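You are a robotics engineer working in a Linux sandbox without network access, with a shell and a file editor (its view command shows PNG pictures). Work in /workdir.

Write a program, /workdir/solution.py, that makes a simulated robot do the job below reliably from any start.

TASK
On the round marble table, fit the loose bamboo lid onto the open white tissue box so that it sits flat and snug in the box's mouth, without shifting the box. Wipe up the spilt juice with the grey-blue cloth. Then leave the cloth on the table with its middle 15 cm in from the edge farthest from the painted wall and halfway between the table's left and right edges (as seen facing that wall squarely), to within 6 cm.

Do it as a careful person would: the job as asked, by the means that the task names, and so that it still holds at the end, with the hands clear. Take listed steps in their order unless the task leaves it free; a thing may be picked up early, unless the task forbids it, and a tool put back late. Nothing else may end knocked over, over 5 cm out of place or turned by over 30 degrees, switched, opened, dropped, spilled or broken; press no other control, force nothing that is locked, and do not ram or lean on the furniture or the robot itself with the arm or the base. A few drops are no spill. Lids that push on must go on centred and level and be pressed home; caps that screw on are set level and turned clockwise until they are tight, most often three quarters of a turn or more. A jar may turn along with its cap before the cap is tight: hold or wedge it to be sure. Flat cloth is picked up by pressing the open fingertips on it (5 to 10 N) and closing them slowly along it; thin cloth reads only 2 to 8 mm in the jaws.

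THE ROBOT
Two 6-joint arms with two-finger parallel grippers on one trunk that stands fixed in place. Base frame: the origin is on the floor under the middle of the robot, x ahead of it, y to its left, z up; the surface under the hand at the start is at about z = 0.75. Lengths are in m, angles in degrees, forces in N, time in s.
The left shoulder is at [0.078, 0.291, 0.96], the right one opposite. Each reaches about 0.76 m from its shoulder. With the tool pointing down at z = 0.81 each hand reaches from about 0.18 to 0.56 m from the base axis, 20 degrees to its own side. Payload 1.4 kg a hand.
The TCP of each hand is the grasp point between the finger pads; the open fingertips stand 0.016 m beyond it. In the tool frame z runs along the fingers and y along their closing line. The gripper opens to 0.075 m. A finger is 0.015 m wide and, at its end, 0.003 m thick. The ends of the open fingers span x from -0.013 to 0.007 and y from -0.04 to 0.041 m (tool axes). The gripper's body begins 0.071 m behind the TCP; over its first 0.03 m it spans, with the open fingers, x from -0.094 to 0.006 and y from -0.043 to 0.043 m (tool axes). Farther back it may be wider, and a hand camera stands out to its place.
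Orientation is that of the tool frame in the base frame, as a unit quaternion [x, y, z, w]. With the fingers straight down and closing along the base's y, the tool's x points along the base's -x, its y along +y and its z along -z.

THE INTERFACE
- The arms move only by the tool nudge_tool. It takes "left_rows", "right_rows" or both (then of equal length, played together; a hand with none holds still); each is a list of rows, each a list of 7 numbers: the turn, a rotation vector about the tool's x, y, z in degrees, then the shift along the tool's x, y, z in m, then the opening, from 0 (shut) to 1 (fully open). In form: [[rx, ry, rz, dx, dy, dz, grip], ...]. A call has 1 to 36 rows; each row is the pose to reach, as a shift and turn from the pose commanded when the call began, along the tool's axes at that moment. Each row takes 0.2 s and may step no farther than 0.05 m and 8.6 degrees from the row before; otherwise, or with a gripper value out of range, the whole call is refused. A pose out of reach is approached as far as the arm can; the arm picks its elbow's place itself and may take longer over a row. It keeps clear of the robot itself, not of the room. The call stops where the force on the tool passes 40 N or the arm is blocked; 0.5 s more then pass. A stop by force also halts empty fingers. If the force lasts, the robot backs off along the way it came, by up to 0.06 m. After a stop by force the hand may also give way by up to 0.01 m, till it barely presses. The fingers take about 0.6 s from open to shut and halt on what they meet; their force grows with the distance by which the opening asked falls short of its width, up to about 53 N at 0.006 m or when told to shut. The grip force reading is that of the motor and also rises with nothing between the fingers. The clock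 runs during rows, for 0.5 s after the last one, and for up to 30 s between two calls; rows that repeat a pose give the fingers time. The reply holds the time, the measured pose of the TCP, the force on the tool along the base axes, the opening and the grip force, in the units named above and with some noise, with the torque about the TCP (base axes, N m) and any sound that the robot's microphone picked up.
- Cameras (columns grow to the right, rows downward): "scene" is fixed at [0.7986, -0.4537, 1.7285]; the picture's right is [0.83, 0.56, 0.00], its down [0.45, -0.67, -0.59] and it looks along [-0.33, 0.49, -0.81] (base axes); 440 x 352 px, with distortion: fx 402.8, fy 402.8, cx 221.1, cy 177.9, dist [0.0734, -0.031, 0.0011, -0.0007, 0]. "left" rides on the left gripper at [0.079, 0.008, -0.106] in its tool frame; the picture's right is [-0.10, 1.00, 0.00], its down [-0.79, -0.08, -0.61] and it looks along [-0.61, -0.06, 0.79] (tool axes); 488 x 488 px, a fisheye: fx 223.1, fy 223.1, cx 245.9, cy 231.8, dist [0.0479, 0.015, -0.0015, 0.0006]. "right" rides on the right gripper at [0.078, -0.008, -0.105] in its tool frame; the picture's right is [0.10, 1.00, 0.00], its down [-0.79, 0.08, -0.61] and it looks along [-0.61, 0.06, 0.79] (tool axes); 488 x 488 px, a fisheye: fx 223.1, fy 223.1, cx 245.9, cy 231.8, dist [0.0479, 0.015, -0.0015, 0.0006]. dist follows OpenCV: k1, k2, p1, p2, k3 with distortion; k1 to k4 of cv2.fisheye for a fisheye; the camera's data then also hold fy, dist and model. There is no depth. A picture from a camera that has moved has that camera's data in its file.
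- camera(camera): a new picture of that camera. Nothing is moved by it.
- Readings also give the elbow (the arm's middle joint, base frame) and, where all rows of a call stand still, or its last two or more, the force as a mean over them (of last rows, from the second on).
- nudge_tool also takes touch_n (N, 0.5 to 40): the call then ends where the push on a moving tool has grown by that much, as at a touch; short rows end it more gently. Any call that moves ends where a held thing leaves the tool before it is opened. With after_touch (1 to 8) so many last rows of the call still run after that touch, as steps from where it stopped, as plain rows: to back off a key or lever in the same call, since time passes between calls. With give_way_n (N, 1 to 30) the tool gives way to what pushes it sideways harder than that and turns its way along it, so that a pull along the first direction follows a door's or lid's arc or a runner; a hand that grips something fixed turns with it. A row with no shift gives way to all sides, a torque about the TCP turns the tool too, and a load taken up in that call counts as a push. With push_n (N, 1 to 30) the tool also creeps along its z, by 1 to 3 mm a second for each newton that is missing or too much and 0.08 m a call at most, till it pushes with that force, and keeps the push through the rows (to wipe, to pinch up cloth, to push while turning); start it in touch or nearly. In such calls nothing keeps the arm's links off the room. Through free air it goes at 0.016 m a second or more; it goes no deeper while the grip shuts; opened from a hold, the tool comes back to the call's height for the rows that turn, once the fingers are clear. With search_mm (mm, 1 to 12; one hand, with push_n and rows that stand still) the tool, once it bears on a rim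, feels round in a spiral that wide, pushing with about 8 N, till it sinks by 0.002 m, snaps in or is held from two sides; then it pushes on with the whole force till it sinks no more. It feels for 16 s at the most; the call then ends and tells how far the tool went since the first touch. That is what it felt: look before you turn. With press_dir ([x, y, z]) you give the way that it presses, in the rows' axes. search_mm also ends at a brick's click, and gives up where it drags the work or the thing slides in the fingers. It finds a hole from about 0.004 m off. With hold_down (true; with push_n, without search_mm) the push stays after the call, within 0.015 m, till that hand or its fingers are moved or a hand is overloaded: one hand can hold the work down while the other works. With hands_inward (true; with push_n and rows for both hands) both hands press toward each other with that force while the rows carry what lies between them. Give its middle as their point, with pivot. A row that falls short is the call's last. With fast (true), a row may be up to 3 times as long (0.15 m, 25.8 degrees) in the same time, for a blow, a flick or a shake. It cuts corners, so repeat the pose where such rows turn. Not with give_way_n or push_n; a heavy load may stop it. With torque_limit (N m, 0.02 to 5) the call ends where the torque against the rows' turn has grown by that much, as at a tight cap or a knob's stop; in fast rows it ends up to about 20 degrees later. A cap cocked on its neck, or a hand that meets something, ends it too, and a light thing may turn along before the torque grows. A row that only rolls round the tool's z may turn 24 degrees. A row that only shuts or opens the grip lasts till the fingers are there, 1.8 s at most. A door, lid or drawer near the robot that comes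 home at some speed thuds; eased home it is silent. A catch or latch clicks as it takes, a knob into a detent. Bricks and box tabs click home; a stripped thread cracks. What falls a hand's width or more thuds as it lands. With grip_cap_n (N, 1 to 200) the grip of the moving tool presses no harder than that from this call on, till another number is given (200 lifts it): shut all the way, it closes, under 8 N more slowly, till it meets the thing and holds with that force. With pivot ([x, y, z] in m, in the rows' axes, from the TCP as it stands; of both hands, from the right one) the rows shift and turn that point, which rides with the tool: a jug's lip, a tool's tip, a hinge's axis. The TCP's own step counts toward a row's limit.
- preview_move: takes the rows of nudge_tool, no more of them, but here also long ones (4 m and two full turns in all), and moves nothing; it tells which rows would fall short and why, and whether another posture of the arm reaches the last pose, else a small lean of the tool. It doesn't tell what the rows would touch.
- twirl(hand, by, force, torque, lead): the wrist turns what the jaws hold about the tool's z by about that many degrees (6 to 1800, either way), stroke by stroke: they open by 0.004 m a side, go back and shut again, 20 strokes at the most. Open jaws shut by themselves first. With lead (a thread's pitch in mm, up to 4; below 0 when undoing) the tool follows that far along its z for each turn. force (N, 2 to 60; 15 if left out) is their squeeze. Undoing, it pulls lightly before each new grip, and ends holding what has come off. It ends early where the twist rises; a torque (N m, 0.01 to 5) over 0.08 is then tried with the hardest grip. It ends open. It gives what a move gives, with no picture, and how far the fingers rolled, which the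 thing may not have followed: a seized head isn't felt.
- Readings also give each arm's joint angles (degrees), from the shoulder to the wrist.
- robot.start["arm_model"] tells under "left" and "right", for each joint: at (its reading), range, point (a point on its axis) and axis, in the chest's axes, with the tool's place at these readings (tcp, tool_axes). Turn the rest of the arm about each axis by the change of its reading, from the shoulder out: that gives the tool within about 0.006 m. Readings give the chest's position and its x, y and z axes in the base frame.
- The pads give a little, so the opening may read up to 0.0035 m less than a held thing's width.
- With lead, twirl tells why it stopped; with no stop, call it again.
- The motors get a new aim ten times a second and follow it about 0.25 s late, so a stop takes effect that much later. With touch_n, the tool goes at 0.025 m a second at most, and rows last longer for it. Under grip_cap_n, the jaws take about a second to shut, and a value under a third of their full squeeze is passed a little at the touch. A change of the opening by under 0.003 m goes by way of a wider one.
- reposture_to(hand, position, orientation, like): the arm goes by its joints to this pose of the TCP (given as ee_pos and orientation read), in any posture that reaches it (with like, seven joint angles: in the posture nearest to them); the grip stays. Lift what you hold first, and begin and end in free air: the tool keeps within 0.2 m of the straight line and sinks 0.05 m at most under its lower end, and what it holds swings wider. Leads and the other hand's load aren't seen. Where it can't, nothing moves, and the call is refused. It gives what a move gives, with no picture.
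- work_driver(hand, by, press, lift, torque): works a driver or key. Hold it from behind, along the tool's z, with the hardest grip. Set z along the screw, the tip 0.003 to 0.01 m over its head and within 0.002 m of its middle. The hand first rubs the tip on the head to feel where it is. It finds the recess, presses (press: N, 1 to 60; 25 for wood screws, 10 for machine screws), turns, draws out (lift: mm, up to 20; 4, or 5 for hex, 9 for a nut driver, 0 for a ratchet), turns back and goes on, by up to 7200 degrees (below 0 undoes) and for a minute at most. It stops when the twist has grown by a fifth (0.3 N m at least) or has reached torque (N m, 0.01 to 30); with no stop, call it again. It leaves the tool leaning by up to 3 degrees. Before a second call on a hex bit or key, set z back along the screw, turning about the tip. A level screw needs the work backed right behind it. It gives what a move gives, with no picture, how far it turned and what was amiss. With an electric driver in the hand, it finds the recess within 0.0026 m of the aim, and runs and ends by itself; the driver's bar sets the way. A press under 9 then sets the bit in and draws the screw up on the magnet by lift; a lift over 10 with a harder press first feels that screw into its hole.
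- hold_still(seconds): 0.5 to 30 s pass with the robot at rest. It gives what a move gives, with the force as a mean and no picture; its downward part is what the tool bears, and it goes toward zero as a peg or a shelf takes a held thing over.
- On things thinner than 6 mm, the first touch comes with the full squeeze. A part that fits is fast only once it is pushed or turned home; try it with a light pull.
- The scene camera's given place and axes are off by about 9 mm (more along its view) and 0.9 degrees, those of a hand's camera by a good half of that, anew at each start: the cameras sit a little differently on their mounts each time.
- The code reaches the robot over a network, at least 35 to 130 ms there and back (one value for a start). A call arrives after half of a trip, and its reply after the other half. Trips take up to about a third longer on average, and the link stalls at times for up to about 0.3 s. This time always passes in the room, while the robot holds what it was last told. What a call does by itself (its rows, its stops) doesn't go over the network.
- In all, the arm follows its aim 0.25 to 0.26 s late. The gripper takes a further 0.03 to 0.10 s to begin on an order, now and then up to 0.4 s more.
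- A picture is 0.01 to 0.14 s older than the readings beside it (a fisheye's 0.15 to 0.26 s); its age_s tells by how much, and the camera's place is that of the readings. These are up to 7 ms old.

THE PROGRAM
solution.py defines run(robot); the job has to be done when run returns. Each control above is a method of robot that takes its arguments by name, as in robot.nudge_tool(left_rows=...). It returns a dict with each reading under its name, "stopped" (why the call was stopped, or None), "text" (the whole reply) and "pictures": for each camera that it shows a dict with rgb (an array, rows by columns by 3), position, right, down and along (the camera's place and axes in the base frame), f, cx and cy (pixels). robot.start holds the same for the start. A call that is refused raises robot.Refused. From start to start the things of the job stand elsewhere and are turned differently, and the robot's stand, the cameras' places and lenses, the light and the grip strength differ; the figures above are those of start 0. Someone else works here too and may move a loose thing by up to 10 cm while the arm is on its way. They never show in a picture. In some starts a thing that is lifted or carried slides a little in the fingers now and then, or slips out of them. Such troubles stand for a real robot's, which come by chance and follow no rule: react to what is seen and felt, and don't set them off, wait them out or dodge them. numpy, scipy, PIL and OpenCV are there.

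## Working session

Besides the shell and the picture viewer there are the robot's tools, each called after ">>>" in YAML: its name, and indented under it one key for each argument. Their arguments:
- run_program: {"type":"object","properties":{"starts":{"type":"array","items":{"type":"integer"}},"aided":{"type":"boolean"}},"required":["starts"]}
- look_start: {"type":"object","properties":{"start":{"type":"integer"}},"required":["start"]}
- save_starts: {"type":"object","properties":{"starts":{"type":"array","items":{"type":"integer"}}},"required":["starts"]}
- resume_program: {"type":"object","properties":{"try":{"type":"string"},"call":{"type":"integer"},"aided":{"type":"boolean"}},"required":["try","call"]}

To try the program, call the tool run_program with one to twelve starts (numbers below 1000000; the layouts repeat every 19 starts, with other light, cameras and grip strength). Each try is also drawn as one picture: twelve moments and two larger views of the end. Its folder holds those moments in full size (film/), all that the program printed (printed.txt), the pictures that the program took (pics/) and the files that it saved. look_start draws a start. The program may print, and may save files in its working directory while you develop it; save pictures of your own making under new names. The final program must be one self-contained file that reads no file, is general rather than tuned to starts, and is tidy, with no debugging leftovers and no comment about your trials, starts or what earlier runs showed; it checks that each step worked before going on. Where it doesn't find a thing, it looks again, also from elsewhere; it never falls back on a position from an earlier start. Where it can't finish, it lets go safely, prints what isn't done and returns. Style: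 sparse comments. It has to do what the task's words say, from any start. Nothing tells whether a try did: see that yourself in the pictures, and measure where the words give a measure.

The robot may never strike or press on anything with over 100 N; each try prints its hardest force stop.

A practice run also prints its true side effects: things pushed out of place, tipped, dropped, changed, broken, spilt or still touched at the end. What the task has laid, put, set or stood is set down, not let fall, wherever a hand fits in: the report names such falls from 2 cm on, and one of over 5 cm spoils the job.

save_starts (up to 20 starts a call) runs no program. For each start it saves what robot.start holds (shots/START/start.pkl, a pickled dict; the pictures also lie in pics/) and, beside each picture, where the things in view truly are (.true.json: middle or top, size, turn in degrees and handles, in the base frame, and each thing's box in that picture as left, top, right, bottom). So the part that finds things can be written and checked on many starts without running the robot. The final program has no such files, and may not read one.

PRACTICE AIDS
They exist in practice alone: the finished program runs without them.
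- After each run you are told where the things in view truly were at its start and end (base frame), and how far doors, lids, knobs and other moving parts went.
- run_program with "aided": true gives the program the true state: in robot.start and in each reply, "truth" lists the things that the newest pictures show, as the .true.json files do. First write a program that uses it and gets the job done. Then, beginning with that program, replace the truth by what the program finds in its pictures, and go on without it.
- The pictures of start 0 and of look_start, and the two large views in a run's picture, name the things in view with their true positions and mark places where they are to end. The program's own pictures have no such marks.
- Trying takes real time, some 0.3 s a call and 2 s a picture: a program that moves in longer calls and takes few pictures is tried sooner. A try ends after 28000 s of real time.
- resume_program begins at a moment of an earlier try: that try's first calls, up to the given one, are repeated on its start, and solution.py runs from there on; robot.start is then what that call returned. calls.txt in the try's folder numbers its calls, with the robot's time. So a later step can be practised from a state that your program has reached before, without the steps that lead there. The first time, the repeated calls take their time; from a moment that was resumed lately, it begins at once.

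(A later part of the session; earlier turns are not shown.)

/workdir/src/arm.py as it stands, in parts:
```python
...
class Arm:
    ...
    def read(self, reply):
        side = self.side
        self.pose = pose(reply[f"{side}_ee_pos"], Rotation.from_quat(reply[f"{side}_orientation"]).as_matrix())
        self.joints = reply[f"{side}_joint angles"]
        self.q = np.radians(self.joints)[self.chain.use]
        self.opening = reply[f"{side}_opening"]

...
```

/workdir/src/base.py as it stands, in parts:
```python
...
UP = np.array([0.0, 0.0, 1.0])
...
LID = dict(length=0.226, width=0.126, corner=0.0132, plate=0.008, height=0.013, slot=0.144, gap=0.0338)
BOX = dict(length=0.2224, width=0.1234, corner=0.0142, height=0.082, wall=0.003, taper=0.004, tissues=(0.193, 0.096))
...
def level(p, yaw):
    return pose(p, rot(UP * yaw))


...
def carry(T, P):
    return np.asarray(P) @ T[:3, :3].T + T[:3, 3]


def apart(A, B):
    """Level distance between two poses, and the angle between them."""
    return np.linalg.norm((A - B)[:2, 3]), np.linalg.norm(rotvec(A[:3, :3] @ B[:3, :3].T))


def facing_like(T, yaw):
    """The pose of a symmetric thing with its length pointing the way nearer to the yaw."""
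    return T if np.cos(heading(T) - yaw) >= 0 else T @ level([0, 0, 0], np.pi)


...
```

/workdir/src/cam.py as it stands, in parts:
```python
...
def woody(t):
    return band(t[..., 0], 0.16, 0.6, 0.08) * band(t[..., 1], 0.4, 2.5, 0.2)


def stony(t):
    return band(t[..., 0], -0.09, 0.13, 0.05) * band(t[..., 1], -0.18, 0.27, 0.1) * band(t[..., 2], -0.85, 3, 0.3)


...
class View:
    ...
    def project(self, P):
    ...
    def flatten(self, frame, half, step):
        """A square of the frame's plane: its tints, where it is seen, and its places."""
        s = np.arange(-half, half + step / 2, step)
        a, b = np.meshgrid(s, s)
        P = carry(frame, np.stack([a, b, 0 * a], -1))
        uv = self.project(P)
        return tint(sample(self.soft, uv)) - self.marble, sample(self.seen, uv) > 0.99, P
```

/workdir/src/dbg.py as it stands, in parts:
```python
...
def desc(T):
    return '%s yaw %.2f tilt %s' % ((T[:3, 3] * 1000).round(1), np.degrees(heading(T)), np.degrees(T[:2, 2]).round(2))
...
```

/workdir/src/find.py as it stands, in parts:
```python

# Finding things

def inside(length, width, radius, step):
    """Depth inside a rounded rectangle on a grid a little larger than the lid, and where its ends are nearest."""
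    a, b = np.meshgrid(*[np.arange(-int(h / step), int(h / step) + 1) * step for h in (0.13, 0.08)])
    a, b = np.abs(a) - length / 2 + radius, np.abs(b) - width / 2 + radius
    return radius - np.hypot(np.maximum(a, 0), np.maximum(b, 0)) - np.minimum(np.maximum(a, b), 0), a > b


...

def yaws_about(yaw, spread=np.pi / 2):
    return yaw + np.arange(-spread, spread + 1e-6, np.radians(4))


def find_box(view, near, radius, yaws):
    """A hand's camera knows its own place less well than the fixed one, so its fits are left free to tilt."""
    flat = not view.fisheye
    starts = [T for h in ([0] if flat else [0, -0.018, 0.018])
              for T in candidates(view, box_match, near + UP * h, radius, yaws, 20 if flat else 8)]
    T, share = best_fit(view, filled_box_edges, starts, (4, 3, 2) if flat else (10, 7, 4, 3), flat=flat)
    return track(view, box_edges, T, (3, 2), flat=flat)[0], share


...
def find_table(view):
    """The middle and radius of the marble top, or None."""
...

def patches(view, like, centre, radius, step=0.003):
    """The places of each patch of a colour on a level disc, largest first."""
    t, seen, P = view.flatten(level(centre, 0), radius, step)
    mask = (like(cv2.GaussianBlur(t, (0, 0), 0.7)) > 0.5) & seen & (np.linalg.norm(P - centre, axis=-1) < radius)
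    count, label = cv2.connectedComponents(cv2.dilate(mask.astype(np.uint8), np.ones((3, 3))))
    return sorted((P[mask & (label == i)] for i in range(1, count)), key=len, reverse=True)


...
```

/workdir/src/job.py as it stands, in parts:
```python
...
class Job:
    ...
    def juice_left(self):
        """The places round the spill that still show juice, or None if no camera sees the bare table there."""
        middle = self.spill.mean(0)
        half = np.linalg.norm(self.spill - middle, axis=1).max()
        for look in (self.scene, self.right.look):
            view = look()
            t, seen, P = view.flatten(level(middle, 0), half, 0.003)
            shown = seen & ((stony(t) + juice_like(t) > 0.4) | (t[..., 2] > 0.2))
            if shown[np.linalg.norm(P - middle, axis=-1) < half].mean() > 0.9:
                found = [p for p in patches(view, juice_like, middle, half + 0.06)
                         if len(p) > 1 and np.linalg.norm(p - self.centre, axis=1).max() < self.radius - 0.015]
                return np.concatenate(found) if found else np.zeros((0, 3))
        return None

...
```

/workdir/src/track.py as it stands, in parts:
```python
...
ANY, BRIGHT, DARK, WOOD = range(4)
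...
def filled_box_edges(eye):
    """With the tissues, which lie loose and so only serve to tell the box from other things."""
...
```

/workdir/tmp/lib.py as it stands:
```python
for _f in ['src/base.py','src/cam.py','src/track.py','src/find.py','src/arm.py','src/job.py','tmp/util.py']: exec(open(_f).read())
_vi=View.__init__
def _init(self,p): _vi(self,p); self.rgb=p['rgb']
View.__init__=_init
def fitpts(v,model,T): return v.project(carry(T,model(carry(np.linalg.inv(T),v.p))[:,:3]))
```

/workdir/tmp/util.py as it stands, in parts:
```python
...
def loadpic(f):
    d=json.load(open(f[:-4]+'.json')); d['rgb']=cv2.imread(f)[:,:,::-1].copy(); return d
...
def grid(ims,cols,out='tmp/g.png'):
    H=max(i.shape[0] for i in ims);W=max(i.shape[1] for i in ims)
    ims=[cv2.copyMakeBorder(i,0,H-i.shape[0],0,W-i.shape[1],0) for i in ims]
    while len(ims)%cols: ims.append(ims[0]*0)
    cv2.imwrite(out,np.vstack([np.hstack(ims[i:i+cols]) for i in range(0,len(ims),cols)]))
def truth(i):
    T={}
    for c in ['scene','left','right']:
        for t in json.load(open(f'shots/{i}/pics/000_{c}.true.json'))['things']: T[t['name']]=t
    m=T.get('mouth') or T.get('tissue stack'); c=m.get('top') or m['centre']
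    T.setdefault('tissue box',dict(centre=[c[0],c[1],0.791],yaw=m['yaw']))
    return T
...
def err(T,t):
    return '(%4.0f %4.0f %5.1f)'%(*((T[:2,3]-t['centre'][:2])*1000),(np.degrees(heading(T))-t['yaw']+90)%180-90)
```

View /workdir/tmp/g.png

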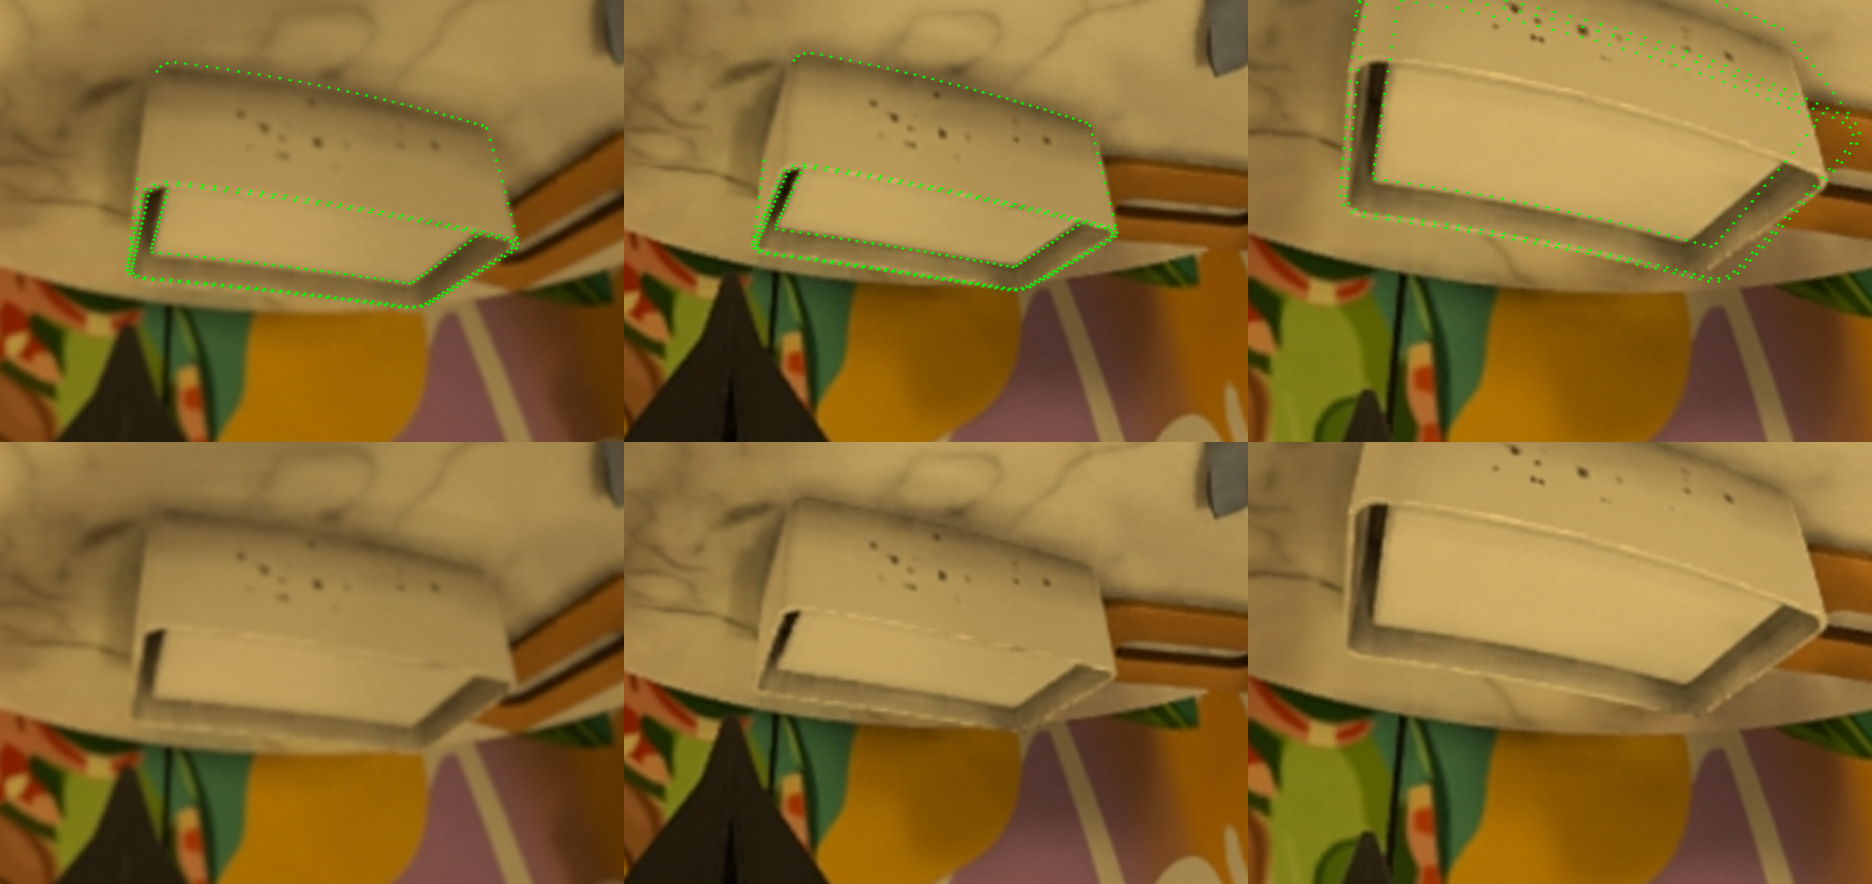

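```bash
cd /workdir; python - <<'E'
s=open('src/find.py').read()
a=s.index('def inside('); b=s.index('def yaws_about')
s=s[:a]+'''def pattern_grid():
    """Places on a grid a little larger than the lid."""
    return np.meshgrid(*[np.arange(-int(half / CELL), int(half / CELL) + 1) * CELL for half in (0.13, 0.08)])


def inside(length, width, radius):
    """Depth inside a rounded rectangle on the pattern's grid."""
    a, b = (np.abs(s) - size / 2 + radius for s, size in zip(pattern_grid(), (length, width)))
    return radius - np.hypot(np.maximum(a, 0), np.maximum(b, 0)) - np.minimum(np.maximum(a, b), 0)


def correlate(image, pattern):
    return cv2.filter2D(image.astype(np.float32), -1, pattern.astype(np.float32), borderType=cv2.BORDER_CONSTANT)


def lid_match(t, seen, eye):
    outer = inside(LID["length"], LID["width"], LID["corner"])
    slot = inside(LID["slot"], LID["gap"], LID["gap"] / 2)
    pattern = ((outer > 0) & (slot < 0)) - 0.7 * ((outer < -0.003) & (outer > -0.016)) - 1.0 * (slot > 0.006)
    return correlate((2 * woody(t) - 1) * seen, pattern)


def box_match(t, seen, eye):
    """The rim's and the tissues' edges, each with its bright side, round a pale middle."""
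    E = filled_box_edges(eye)
    E = E[E[:, 9] != ANY]
    places = E[:, :3] - (eye - E[:, :3]) * (E[:, 2:3] / (eye - E[:, :3])[:, 2:])
    rises = E[:, 6:8] * np.where(E[:, 9:10] == DARK, 1, -1)
    a, b = pattern_grid()
    bins = [np.r_[s, s[-1] + CELL] - CELL / 2 for s in (b[:, 0], a[0])]
    slopes = np.gradient(cv2.GaussianBlur(t[..., 2], (0, 0), 0.5))[::-1]
    score = 0
    for axis, sign in itertools.product((0, 1), (-1, 1)):
        slope = np.clip(sign * slopes[axis] - 0.7 * np.abs(slopes[1 - axis]), 0, None)
        edge = cv2.GaussianBlur(cv2.dilate(slope / (slope + 0.02) * seen, np.ones((2, 2))), (0, 0), 0.7)
        score += correlate(edge, np.histogram2d(places[:, 1], places[:, 0], bins, weights=sign * rises[:, axis] > 0.8)[0])
    middle = inside(BOX["length"], BOX["width"], BOX["corner"]) > 0
    return score / len(E) - correlate((1 - stony(t * [1, 1, 0])) * seen, middle) / middle.sum()


def candidates(view, match, centre, radius, yaws, count):
    """The level poses near a point at which a pattern suits best."""
    found = []
    for yaw in yaws:
        frame = level(centre, yaw)
        t, seen, P = view.flatten(frame, radius + 0.13, CELL)
        score = match(t, seen, carry(np.linalg.inv(frame), view.p))
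        score = np.where(np.linalg.norm(P - centre, axis=-1) < radius, score, -1e9)
        tops = np.argwhere(score == cv2.dilate(score, np.ones((7, 7))))
        found += [(score[i, j], P[i, j], yaw) for i, j in tops[np.argsort(-score[tuple(tops.T)])[:3]]]
    kept = []
    for _, p, yaw in sorted(found, key=lambda f: -f[0]):
        if len(kept) < count and all(np.linalg.norm(p - q) + 0.06 * abs(yaw - y) > 0.008 for q, y in kept):
            kept.append((p, yaw))
    return [level(p, yaw) for p, yaw in kept]


'''+s[b:]
s=s.replace('# Finding things\n','# Finding things\n\nCELL = 0.003\n\n')
s=s.replace('def patches(view, like, centre, radius, step=0.003):','def patches(view, like, centre, radius):').replace('view.flatten(level(centre, 0), radius, step)','view.flatten(level(centre, 0), radius, CELL)')
s=s.replace('''    starts = [T for h in ([0] if flat else [0, -0.018, 0.018])
              for T in candidates(view, box_match, near + UP * h, radius, yaws, 20 if flat else 8)]''','''    starts = [T for h in ([0] if flat else [0, -0.012, 0.012, -0.024, 0.024])
              for T in candidates(view, box_match, near + UP * h, radius, yaws, 16 if flat else 6)]''')
open('src/find.py','w').write(s)
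E
sed -i 's/half, 0.003)/half, CELL)/' src/job.py
cat > tmp/a.py <<'E'
exec(open('tmp/lib.py').read())
import time
for i in range(19):
    v=View(loadpic(f'shots/{i}/pics/000_scene.png')); tr=truth(i)
    c,r=find_table(v); t0=time.time()
    C=candidates(v,box_match,c+UP*.082,r-.04,yaws_about(0),16)
    b,s=find_box(v,c+UP*.082,r-.04,yaws_about(0))
    print(i,[round(apart(facing_like(T,-.7),facing_like(b,-.7))[0]*1000) for T in C[:6]],err(b,tr['tissue box']),round(s,2),round(time.time()-t0,1))
for d,c,n in [('014_start6',[.665,.043],9),('014_start11',[.595,.113],9),('011_start0',[.63,.148],3)]:
  for f in sorted(glob.glob(f'runs/{d}/pics/*right.png'))[1:n]:
    v=View(loadpic(f)); t0=time.time()
    B,s=find_box(v,np.r_[c,.832],.12,yaws_about(-np.pi/4,.14)); t1=time.time()
    C=[candidates(v,box_match,np.r_[c,.832+h],.12,yaws_about(-np.pi/4,.14),1)[0] for h in(0,-.012,.012,-.024,.024)]
    print(f[5:],desc(B),round(s,2),round(t1-t0,1),[round(np.linalg.norm(v.project(T[:3,3])-v.project(B[:3,3]))) for T in C])
E
python tmp/a.py
```

```text
0 [5, 29, 3, 10, 18, 10] (  -4  -20   0.7) 0.75 5.0
1 [2, 37, 7, 39, 8, 8] (  12   -2   0.7) 0.79 5.1
2 [1, 24, 4, 9, 26, 7] ( -11    3   0.7) 0.88 5.1
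3 [5, 32, 7, 8, 7, 17] (   9    2  -0.4) 0.81 5.1
4 [2, 32, 5, 9, 42, 36] (  -2    7   0.5) 0.68 5.1
5 [3, 30, 3, 10, 32, 20] (  11   -1   0.0) 0.77 5.0
6 [4, 27, 4, 17, 7, 5] (  -4    1   1.5) 0.82 4.9
7 [2, 31, 7, 29, 34, 11] (   5   13   0.2) 0.87 5.0
8 [3, 29, 4, 10, 30, 33] (  23  -10  -0.1) 0.68 4.5
9 [1, 27, 3, 6, 29, 3] ( -17   13   0.3) 0.86 4.3
10 [3, 30, 8, 34, 9, 9] (   5  -15   0.7) 0.77 4.3
11 [6, 32, 8, 33, 12, 12] (  14  -23   0.2) 0.65 4.0
12 [3, 30, 7, 10, 34, 18] (  23    8  -0.2) 0.83 4.0
13 [1, 28, 33, 8, 35, 9] (   9   11  -0.2) 0.86 4.1
14 [2, 26, 31, 8, 67, 8] (  -1    7  -0.3) 0.82 4.5
15 [2, 31, 6, 9, 36, 6] (  14  -10  -0.0) 0.81 4.4
16 [4, 28, 3, 3, 30, 32] (  18    9   0.3) 0.81 4.3
17 [4, 34, 7, 8, 38, 7] ( -20   -6   0.3) 0.7 4.1
18 [4, 3, 4, 7, 67, 31] (  -5   66   1.0) 0.66 4.5
014_start6/pics/005_right.png [0.6618 0.0368 0.8376] yaw -43.93 tilt [-0.81  0.95] 0.53 1.3 [3, 1, 2, 11, 13]
014_start6/pics/011_right.png [0.662  0.0367 0.8372] yaw -43.89 tilt [-0.89  0.94] 0.55 1.4 [2, 1, 2, 13, 13]
014_start6/pics/017_right.png [0.662  0.0368 0.8373] yaw -43.91 tilt [-0.9   0.94] 0.54 1.3 [2, 1, 2, 13, 13]
014_start11/pics/005_right.png [0.5983 0.1079 0.824 ] yaw -46.79 tilt [1.73 0.86] 0.67 1.4 [3, 0, 6, 1, 12]
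014_start11/pics/007_right.png [0.5716 0.075  0.8277] yaw -55.11 tilt [-7.81  6.77] 0.52 1.3 [34, 25, 32, 20, 46]
014_start11/pics/013_right.png [0.598  0.1075 0.824 ] yaw -46.65 tilt [1.86 0.81] 0.67 1.4 [3, 1, 6, 1, 12]
014_start11/pics/015_right.png [0.5749 0.0755 0.8364] yaw -55.54 tilt [-8.13  6.77] 0.52 1.2 [26, 20, 30, 17, 40]
014_start11/pics/021_right.png [0.5983 0.1077 0.8244] yaw -46.77 tilt [1.75 0.71] 0.65 1.6 [3, 1, 6, 1, 12]
014_start11/pics/023_right.png [0.5694 0.0736 0.8257] yaw -53.43 tilt [-5.9   6.47] 0.48 1.6 [29, 23, 31, 18, 40]
011_start0/pics/003_right.png [0.6395 0.1518 0.8213] yaw -43.74 tilt [1.39 0.48] 0.64 1.6 [6, 1, 10, 3, 15]
011_start0/pics/005_right.png [0.6399 0.1543 0.828 ] yaw -44.22 tilt [1.12 0.86] 0.88 1.5 [2, 6, 8, 10, 18]
```

```bash
cd /workdir; cat tmp/mk.sh; wc -l src/*.py; cat src/base.py src/cam.py src/track.py
```

```text
#!/bin/bash
cd /workdir; cat src/base.py src/cam.py src/track.py src/find.py src/arm.py src/job.py "$@" > solution.py; python -c "import ast;ast.parse(open('solution.py').read())"
  119 src/arm.py
  111 src/base.py
  123 src/cam.py
   42 src/dbg.py
   44 src/exp1.py
   24 src/exp2.py
   28 src/exp3.py
   19 src/exp4.py
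   40 src/exp5.py
   76 src/exp6.py
   24 src/exp7.py
   30 src/exph.py
  156 src/find.py
  449 src/job.py
  111 src/track.py
 1396 total
"""Fit the bamboo lid on the tissue box, wipe up the juice and leave the cloth at its place.

The left hand carries the lid while the right hand's camera guides it; then the right hand wipes.
Poses are 4 x 4 matrices in the base frame; lengths are in metres, angles in radians.
"""
import copy
import functools
import itertools

import cv2
import numpy as np
from scipy.spatial.transform import Rotation

UP = np.array([0.0, 0.0, 1.0])
TABLE_Z = 0.75
LID = dict(length=0.226, width=0.126, corner=0.0132, plate=0.008, height=0.013, slot=0.144, gap=0.0338)
BOX = dict(length=0.2224, width=0.1234, corner=0.0142, height=0.082, wall=0.003, taper=0.004, tissues=(0.193, 0.096))
RIM_Z = TABLE_Z + BOX["height"]
CLOTH_Z = TABLE_Z + 0.018
CLOTH_INSET = 0.15
HAND_CAMERA = np.array([0.079, 0.0, -0.106])
HAND_SHAPE = np.array(
    [(x, y, z) for y in (-0.043, 0, 0.043) for x, z in
     [(-0.013, 0.016), (0.007, 0.016), (0.007, -0.03), (-0.045, -0.025), (0.006, -0.071), (-0.094, -0.071)]]
    + [HAND_CAMERA + corner for corner in itertools.product((-0.022, 0.022), repeat=3)])


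class GiveUp(Exception):
    pass


# Geometry

def rot(v):
    return cv2.Rodrigues(np.asarray(v, float))[0]


def rotvec(R):
    return Rotation.from_matrix(R).as_rotvec()


def pose(p, R=np.eye(3)):
    T = np.eye(4)
    T[:3, :3], T[:3, 3] = R, p
    return T


def level(p, yaw):
    return pose(p, rot(UP * yaw))


def shifted(T, shift):
    return pose(T[:3, 3] + shift, T[:3, :3])


def at_height(T, z):
    return shifted(T, UP * (z - T[2, 3]))


def heading(T):
    return np.arctan2(T[1, 0], T[0, 0])


def carry(T, P):
    return np.asarray(P) @ T[:3, :3].T + T[:3, 3]


def apart(A, B):
    """Level distance between two poses, and the angle between them."""
    return np.linalg.norm((A - B)[:2, 3]), np.linalg.norm(rotvec(A[:3, :3] @ B[:3, :3].T))


def facing_like(T, yaw):
    """The pose of a symmetric thing with its length pointing the way nearer to the yaw."""
    return T if np.cos(heading(T) - yaw) >= 0 else T @ level([0, 0, 0], np.pi)


def tool_axes(yaw, lean):
    """Fingers down, leaning so that they point toward the yaw."""
    return rot(UP * yaw) @ rot([0, -lean, 0]) @ np.diag([-1.0, 1.0, -1.0])


def between(A, B, step):
    shift, turn = B[:3, 3] - A[:3, 3], rotvec(B[:3, :3] @ A[:3, :3].T)
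    n = int(np.ceil(max(np.linalg.norm(shift) / step, np.linalg.norm(turn) / min(0.13, 5 * step), 1e-6)))
    return [pose(A[:3, 3] + shift * k / n, rot(turn * k / n) @ A[:3, :3]) for k in range(1, n + 1)]


def clearance(hand, box):
    """Distance of the open hand from the box."""
    half = np.array([BOX["length"], BOX["width"], BOX["height"] + LID["plate"]]) / 2
    out = np.abs(carry(np.linalg.inv(box) @ hand, HAND_SHAPE) + UP * (BOX["height"] - half[2])) - half
    return np.min(np.linalg.norm(np.maximum(out, 0), axis=1) + np.minimum(out.max(1), 0))


@functools.cache
def rounded(length, width, radius, spacing):
    """Points and outward normals round a rounded rectangle."""
    a, b = length / 2 - radius, width / 2 - radius
    corners = np.array([(a, b, 0), (-a, b, 0), (-a, -b, 0), (a, -b, 0)])
    points, angles = [], []
    for i, (start, end) in enumerate(zip(corners, np.roll(corners, -1, 0))):
        n = max(2, round(np.pi / 2 * radius / spacing))
        points += [start] * n
        angles += [i + (k + 0.5) / n for k in range(n)]
        n = round(np.linalg.norm(end - start) / spacing)
        points += [start + (end - start) * (k + 0.5) / n for k in range(n)]
        angles += [i + 1] * n
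    angles = np.array(angles) * np.pi / 2
    normals = np.c_[np.cos(angles), np.sin(angles), 0 * angles]
    return np.array(points) + radius * normals, normals


# Pictures

def sample(image, uv):
    uv = np.clip(uv, -50, 5000).astype(np.float32)
    return cv2.remap(image, uv[..., 0], uv[..., 1], cv2.INTER_LINEAR, borderMode=cv2.BORDER_CONSTANT)


def tint(rgb):
    """Red over green, green over blue, and brightness, as logarithms."""
    L = np.log(rgb + 3.0)
    return np.stack([L[..., 0] - L[..., 1], L[..., 1] - L[..., 2], L[..., 1]], -1)


def band(x, lo, hi, soft):
    return np.clip((x - lo) / soft + 0.5, 0, 1) * np.clip((hi - x) / soft + 0.5, 0, 1)


# The colour tests take tints less that of the marble, which cancels the light and the camera's cast.

def woody(t):
    return band(t[..., 0], 0.16, 0.6, 0.08) * band(t[..., 1], 0.4, 2.5, 0.2)


def stony(t):
    return band(t[..., 0], -0.09, 0.13, 0.05) * band(t[..., 1], -0.18, 0.27, 0.1) * band(t[..., 2], -0.85, 3, 0.3)


def cloth_like(t):
    return (band(t[..., 0] + t[..., 1], -0.9, -0.24, 0.08) * band(t[..., 0], -0.4, -0.05, 0.04)
            * band(t[..., 2], -1.3, 0.2, 0.2))


def juice_like(t):
    return band(t[..., 0], 0.13, 0.7, 0.05) * band(t[..., 1], 0.15, 1.3, 0.1) * band(t[..., 2], -1.2, 0.3, 0.2)


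class View:
    def __init__(self, picture):
        self.p = np.array(picture["position"], float)
        self.R = Rotation.from_matrix(np.array([picture[k] for k in ("right", "down", "along")], float).T).as_matrix()
        self.f = np.array([picture["f"], picture.get("fy", picture["f"])], float)
        self.c = np.array([picture["cx"], picture["cy"]], float)
        self.k = np.array(picture.get("dist", np.zeros(5)), float)
        self.fisheye = picture.get("model") == "fisheye"
        self.soft = cv2.GaussianBlur(np.asarray(picture["rgb"], np.float32), (0, 0), 0.6)
        h, w = self.soft.shape[:2]
        y, x = np.mgrid[:h, :w]
        self.seen = ((x > 1) & (y > 1) & (x < w - 2) & (y < h - 2)).astype(np.float32)
        if self.fisheye:
            self.seen *= np.hypot(x - self.c[0], y - self.c[1]) < 1.17 * self.f[0]
        t = tint(self.soft)
        self.marble = self.marble_tint(t, (self.seen > 0), np.stack([x, y], -1))

    def marble_tint(self, t, seen, pixels):
        """The commonest bright colour among what lies at the table's height before the robot."""
        t, pixels = t[::3, ::3][seen[::3, ::3]], pixels[::3, ::3][seen[::3, ::3]]
        rays = self.rays(pixels)
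        places = self.p + rays * ((TABLE_Z - self.p[2]) / np.minimum(rays[:, 2:], -1e-3))
        t = t[(np.linalg.norm(places[:, :2] - [0.55, 0], axis=1) < 0.45) & (t[:, 1] < 1.1)]
        if len(t) < 50:
            return np.full(3, 9.0)
        t = t[t[:, 2] > np.percentile(t[:, 2], 90) - 0.45]
        middle = np.median(t, 0)
        for width in (0.4, 0.2, 0.1):
            middle = np.average(t, 0, np.exp(-np.linalg.norm((t - middle) * [2, 1, 0], axis=1) / width))
        return middle

    def moved(self, T):
        other = copy.copy(self)
        other.p, other.R = carry(T, self.p), T[:3, :3] @ self.R
        return other

    def masked(self, cover):
        other = copy.copy(self)
        other.seen = self.seen * (cv2.dilate(cover.astype(np.uint8), np.ones((3, 3)), iterations=1 + self.fisheye) == 0)
        return other

    def without(self, points):
        """The same view, blind where a convex thing with these points covers it."""
        hull = cv2.convexHull(np.round(np.clip(self.project(points), -3000, 3000)).astype(np.int32))
        return self.masked(cv2.fillConvexPoly(np.zeros(self.seen.shape, np.uint8), hull, 1))

    def without_hands(self):
        t = tint(self.soft) - self.marble
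        dark = (t[..., 2] < -0.9) & (t[..., 0] < 0.14)
        return self.masked(cv2.morphologyEx(dark.astype(np.uint8), cv2.MORPH_OPEN, np.ones((4, 4))))

    def project(self, P):
        c, k = (np.asarray(P) - self.p) @ self.R, self.k
        if self.fisheye:
            r = np.hypot(c[..., 0], c[..., 1]) + 1e-12
            t = np.arctan2(r, c[..., 2])
            s = t * t
            xy = c[..., :2] * (t * (1 + s * (k[0] + s * (k[1] + s * (k[2] + s * k[3])))) / r)[..., None]
        else:
            z = np.maximum(c[..., 2], 1e-3)
            x, y = c[..., 0] / z, c[..., 1] / z
            s = np.minimum(x * x + y * y, 1.5)
            g = 1 + s * (k[0] + s * (k[1] + s * k[4]))
            xy = np.stack([x * g + 2 * k[2] * x * y + k[3] * (s + 2 * x * x),
                           y * g + k[2] * (s + 2 * y * y) + 2 * k[3] * x * y], -1)
        return xy * self.f + self.c

    def rays(self, uv):
        xy = (np.asarray(uv, float) - self.c) / self.f
        if self.fisheye:
            d = np.hypot(*xy.T) + 1e-12
            t = np.linspace(0, 1.7, 400)
            t = np.interp(d, t * (1 + np.polyval(np.r_[self.k[3::-1], 0], t * t)), t)
            c = np.c_[xy * (np.sin(t) / d)[:, None], np.cos(t)]
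        else:
            c = np.c_[cv2.undistortPoints(xy[:, None], np.eye(3), self.k)[:, 0], np.ones(len(xy))]
        return c / np.linalg.norm(c, axis=1)[:, None] @ self.R.T

    def flatten(self, frame, half, step):
        """A square of the frame's plane: its tints, where it is seen, and its places."""
        s = np.arange(-half, half + step / 2, step)
        a, b = np.meshgrid(s, s)
        P = carry(frame, np.stack([a, b, 0 * a], -1))
        uv = self.project(P)
        return tint(sample(self.soft, uv)) - self.marble, sample(self.seen, uv) > 0.99, P


# Fitting the lid and the box to their edges. Their frames lie in the middle of the top and of the rim.

ANY, BRIGHT, DARK, WOOD = range(4)


def edges(P, across, kind, keep=slice(None), along=None, weight=1.0):
    """Rows of point, direction along the edge, direction out across it, what lies inside it, and weight."""
    along = np.cross(UP, across) if along is None else np.broadcast_to(along, P.shape)
    return np.c_[P, along, across, np.full(len(P), kind), np.full(len(P), weight)][keep]


def facing(P, normals, eye):
    return np.sum(normals * (eye - P), 1) / np.linalg.norm(eye - P, axis=1)


def lid_edges(eye):
    P, n = rounded(LID["length"], LID["width"], LID["corner"], 0.003)
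    S, m = rounded(LID["slot"], LID["gap"], LID["gap"] / 2, 0.003)
    near, near_slot = facing(P, n, eye) > 0, facing(S, m, eye) > 0
    return np.r_[edges(P, n, WOOD, ~near), edges(P - UP * LID["plate"], n, WOOD, near),
                 edges(S, -m, WOOD, near_slot), edges(S, -m, BRIGHT, ~near_slot)]


def box_edges(eye):
    P, n = rounded(BOX["length"], BOX["width"], BOX["corner"], 0.003)
    foot = P - UP * BOX["height"] - BOX["taper"] * n
    side = facing(P, n, eye)
    rows = [edges(P, n, BRIGHT), edges(P - BOX["wall"] * n, n, DARK), edges(foot, n, ANY, side > 0.15, weight=0.15)]
    for i in np.flatnonzero(side * np.roll(side, 1) < 0):
        upright = np.linspace(P[i], foot[i], 22)[1:-2]
        rows.append(edges(upright, np.tile(n[i], (len(upright), 1)), ANY, along=UP, weight=0.3))
    return np.concatenate(rows)


def filled_box_edges(eye):
    """With the tissues, which lie loose and so only serve to tell the box from other things."""
    P, n = rounded(*BOX["tissues"], 0.002, 0.003)
    P = P - UP * 0.014
    at_rim = P + (eye - P) * (0.014 / (eye - P)[:, 2:])
    shown = (np.abs(at_rim[:, :2]) < np.array([BOX["length"], BOX["width"]]) / 2 - 0.005).all(1)
    return np.r_[box_edges(eye), edges(P, n, BRIGHT, shown)]


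def lid_outline(T):
    P = rounded(LID["length"], LID["width"], LID["corner"], 0.006)[0]
    return carry(T, np.r_[P, P - UP * LID["plate"], P * [0.95, 0.91, 1] - UP * LID["height"]])


def box_outline(T):
    P = rounded(BOX["length"], BOX["width"], BOX["corner"], 0.006)[0]
    return carry(T, np.r_[P, P - UP * BOX["height"]])


def edges_across(view, E, T, reach):
    """Search the picture across each model edge; gives where edges lie along these lines and how well they suit."""
    uv = view.project(carry(T, E[:, :3]))
    along = view.project(carry(T, E[:, :3] + 1e-4 * E[:, 3:6])) - uv
    across = view.project(carry(T, E[:, :3] + 1e-4 * E[:, 6:9])) - uv
    length = np.linalg.norm(along, axis=1) + 1e-12
    along /= length[:, None]
    n = along[:, ::-1] * [1, -1]
    n *= np.where(np.sum(n * across, 1) < 0, -1, 1)[:, None]
    s = np.arange(-reach - 3, reach + 3.1, 0.5)
    at = uv[:, None] + s[None, :, None] * n[:, None]
    c = sum(sample(view.soft, at + k * along[:, None]) for k in (-1, 0, 1)) / 3
    g = np.zeros_like(c)
    g[:, 1:-1] = (c[:, 2:] - c[:, :-2]) / (c[:, 2:] + c[:, :-2] + 40).mean(-1, keepdims=True)
    rise, kind = g.sum(-1) / np.sqrt(3), E[:, 9:10]
    score = np.select([kind == BRIGHT, kind == DARK], [-rise, rise], np.linalg.norm(g, axis=-1))
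    wood = woody(tint(c) - view.marble)
    suits = np.where(kind == WOOD, np.roll(wood, 4, 1) * (1 - 0.8 * np.roll(wood, -4, 1)), 1.0)
    a, b = np.roll(score, 1, 1), np.roll(score, -1, 1)
    peak = (score > a) & (score >= b) & (np.abs(s) <= reach) & (sample(view.seen, at) > 0.99)
    where = s + 0.25 * np.clip((a - b) / np.minimum(a - 2 * score + b, -1e-9), -1, 1)
    merit = peak * suits * np.clip(score - 0.006, 0, None) / (np.abs(score) + 0.03)
    return uv, n, where, merit, E[:, 10] * np.minimum(1, length * 10)


def track(view, model, T, reaches, slack=(0.02, 0.08), flat=False):
    """Fit a pose, looking so many pixels far in each round; also gives the share of the edges that were found."""
    first = T
    prior = 1 / np.repeat(slack, 3) ** 2
    if flat:
        prior[2:5] = 1e12
    for reach in reaches:
        whole = model(carry(np.linalg.inv(T), view.p))
        E = whole[sample(view.seen, view.project(carry(T, whole[:, :3]))[None])[0] > 0.99]
        if len(E) < 12:
            return first, 0.0
        uv, n, where, merit, weight = edges_across(view, E, T, reach)
        for spread in np.geomspace(0.7 * reach, max(0.25 * reach, 0.7), 6):
            P = carry(T, E[:, :3])
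            now = view.project(P)
            gap = where - np.sum(n * (now - uv), 1)[:, None]
            vote = merit * np.exp(-0.5 * (gap / spread) ** 2)
            best = np.arange(len(E)), vote.argmax(1)
            w = vote[best] * weight / (1 + spread) ** 2
            D = np.stack([np.sum(n * (view.project(P + 1e-5 * a) - now), 1) for a in np.eye(3)], 1) / 1e-5
            J = np.c_[D, np.cross(P - T[:3, 3], D)]
            off = np.r_[T[:3, 3] - first[:3, 3], rotvec(T[:3, :3] @ first[:3, :3].T)]
            step = np.linalg.solve(J.T @ (J * w[:, None]) + np.diag(prior), J.T @ (w * gap[best]) - prior * off)
            T = pose(T[:3, 3] + step[:3], rot(step[3:]) @ T[:3, :3])
    found = np.minimum(merit[best] / 0.4, 1) * np.exp(-0.5 * (gap[best] / 1.2) ** 2)
    return T, np.average(found, weights=weight) * min(1.0, len(E) / len(whole) / 0.4)


def best_fit(view, model, starts, reaches, **options):
    T = max((track(view, model, T, reaches, **options) for T in starts), key=lambda fit: fit[1])[0]
    return track(view, model, T, (3, 3, 2), **options)
```

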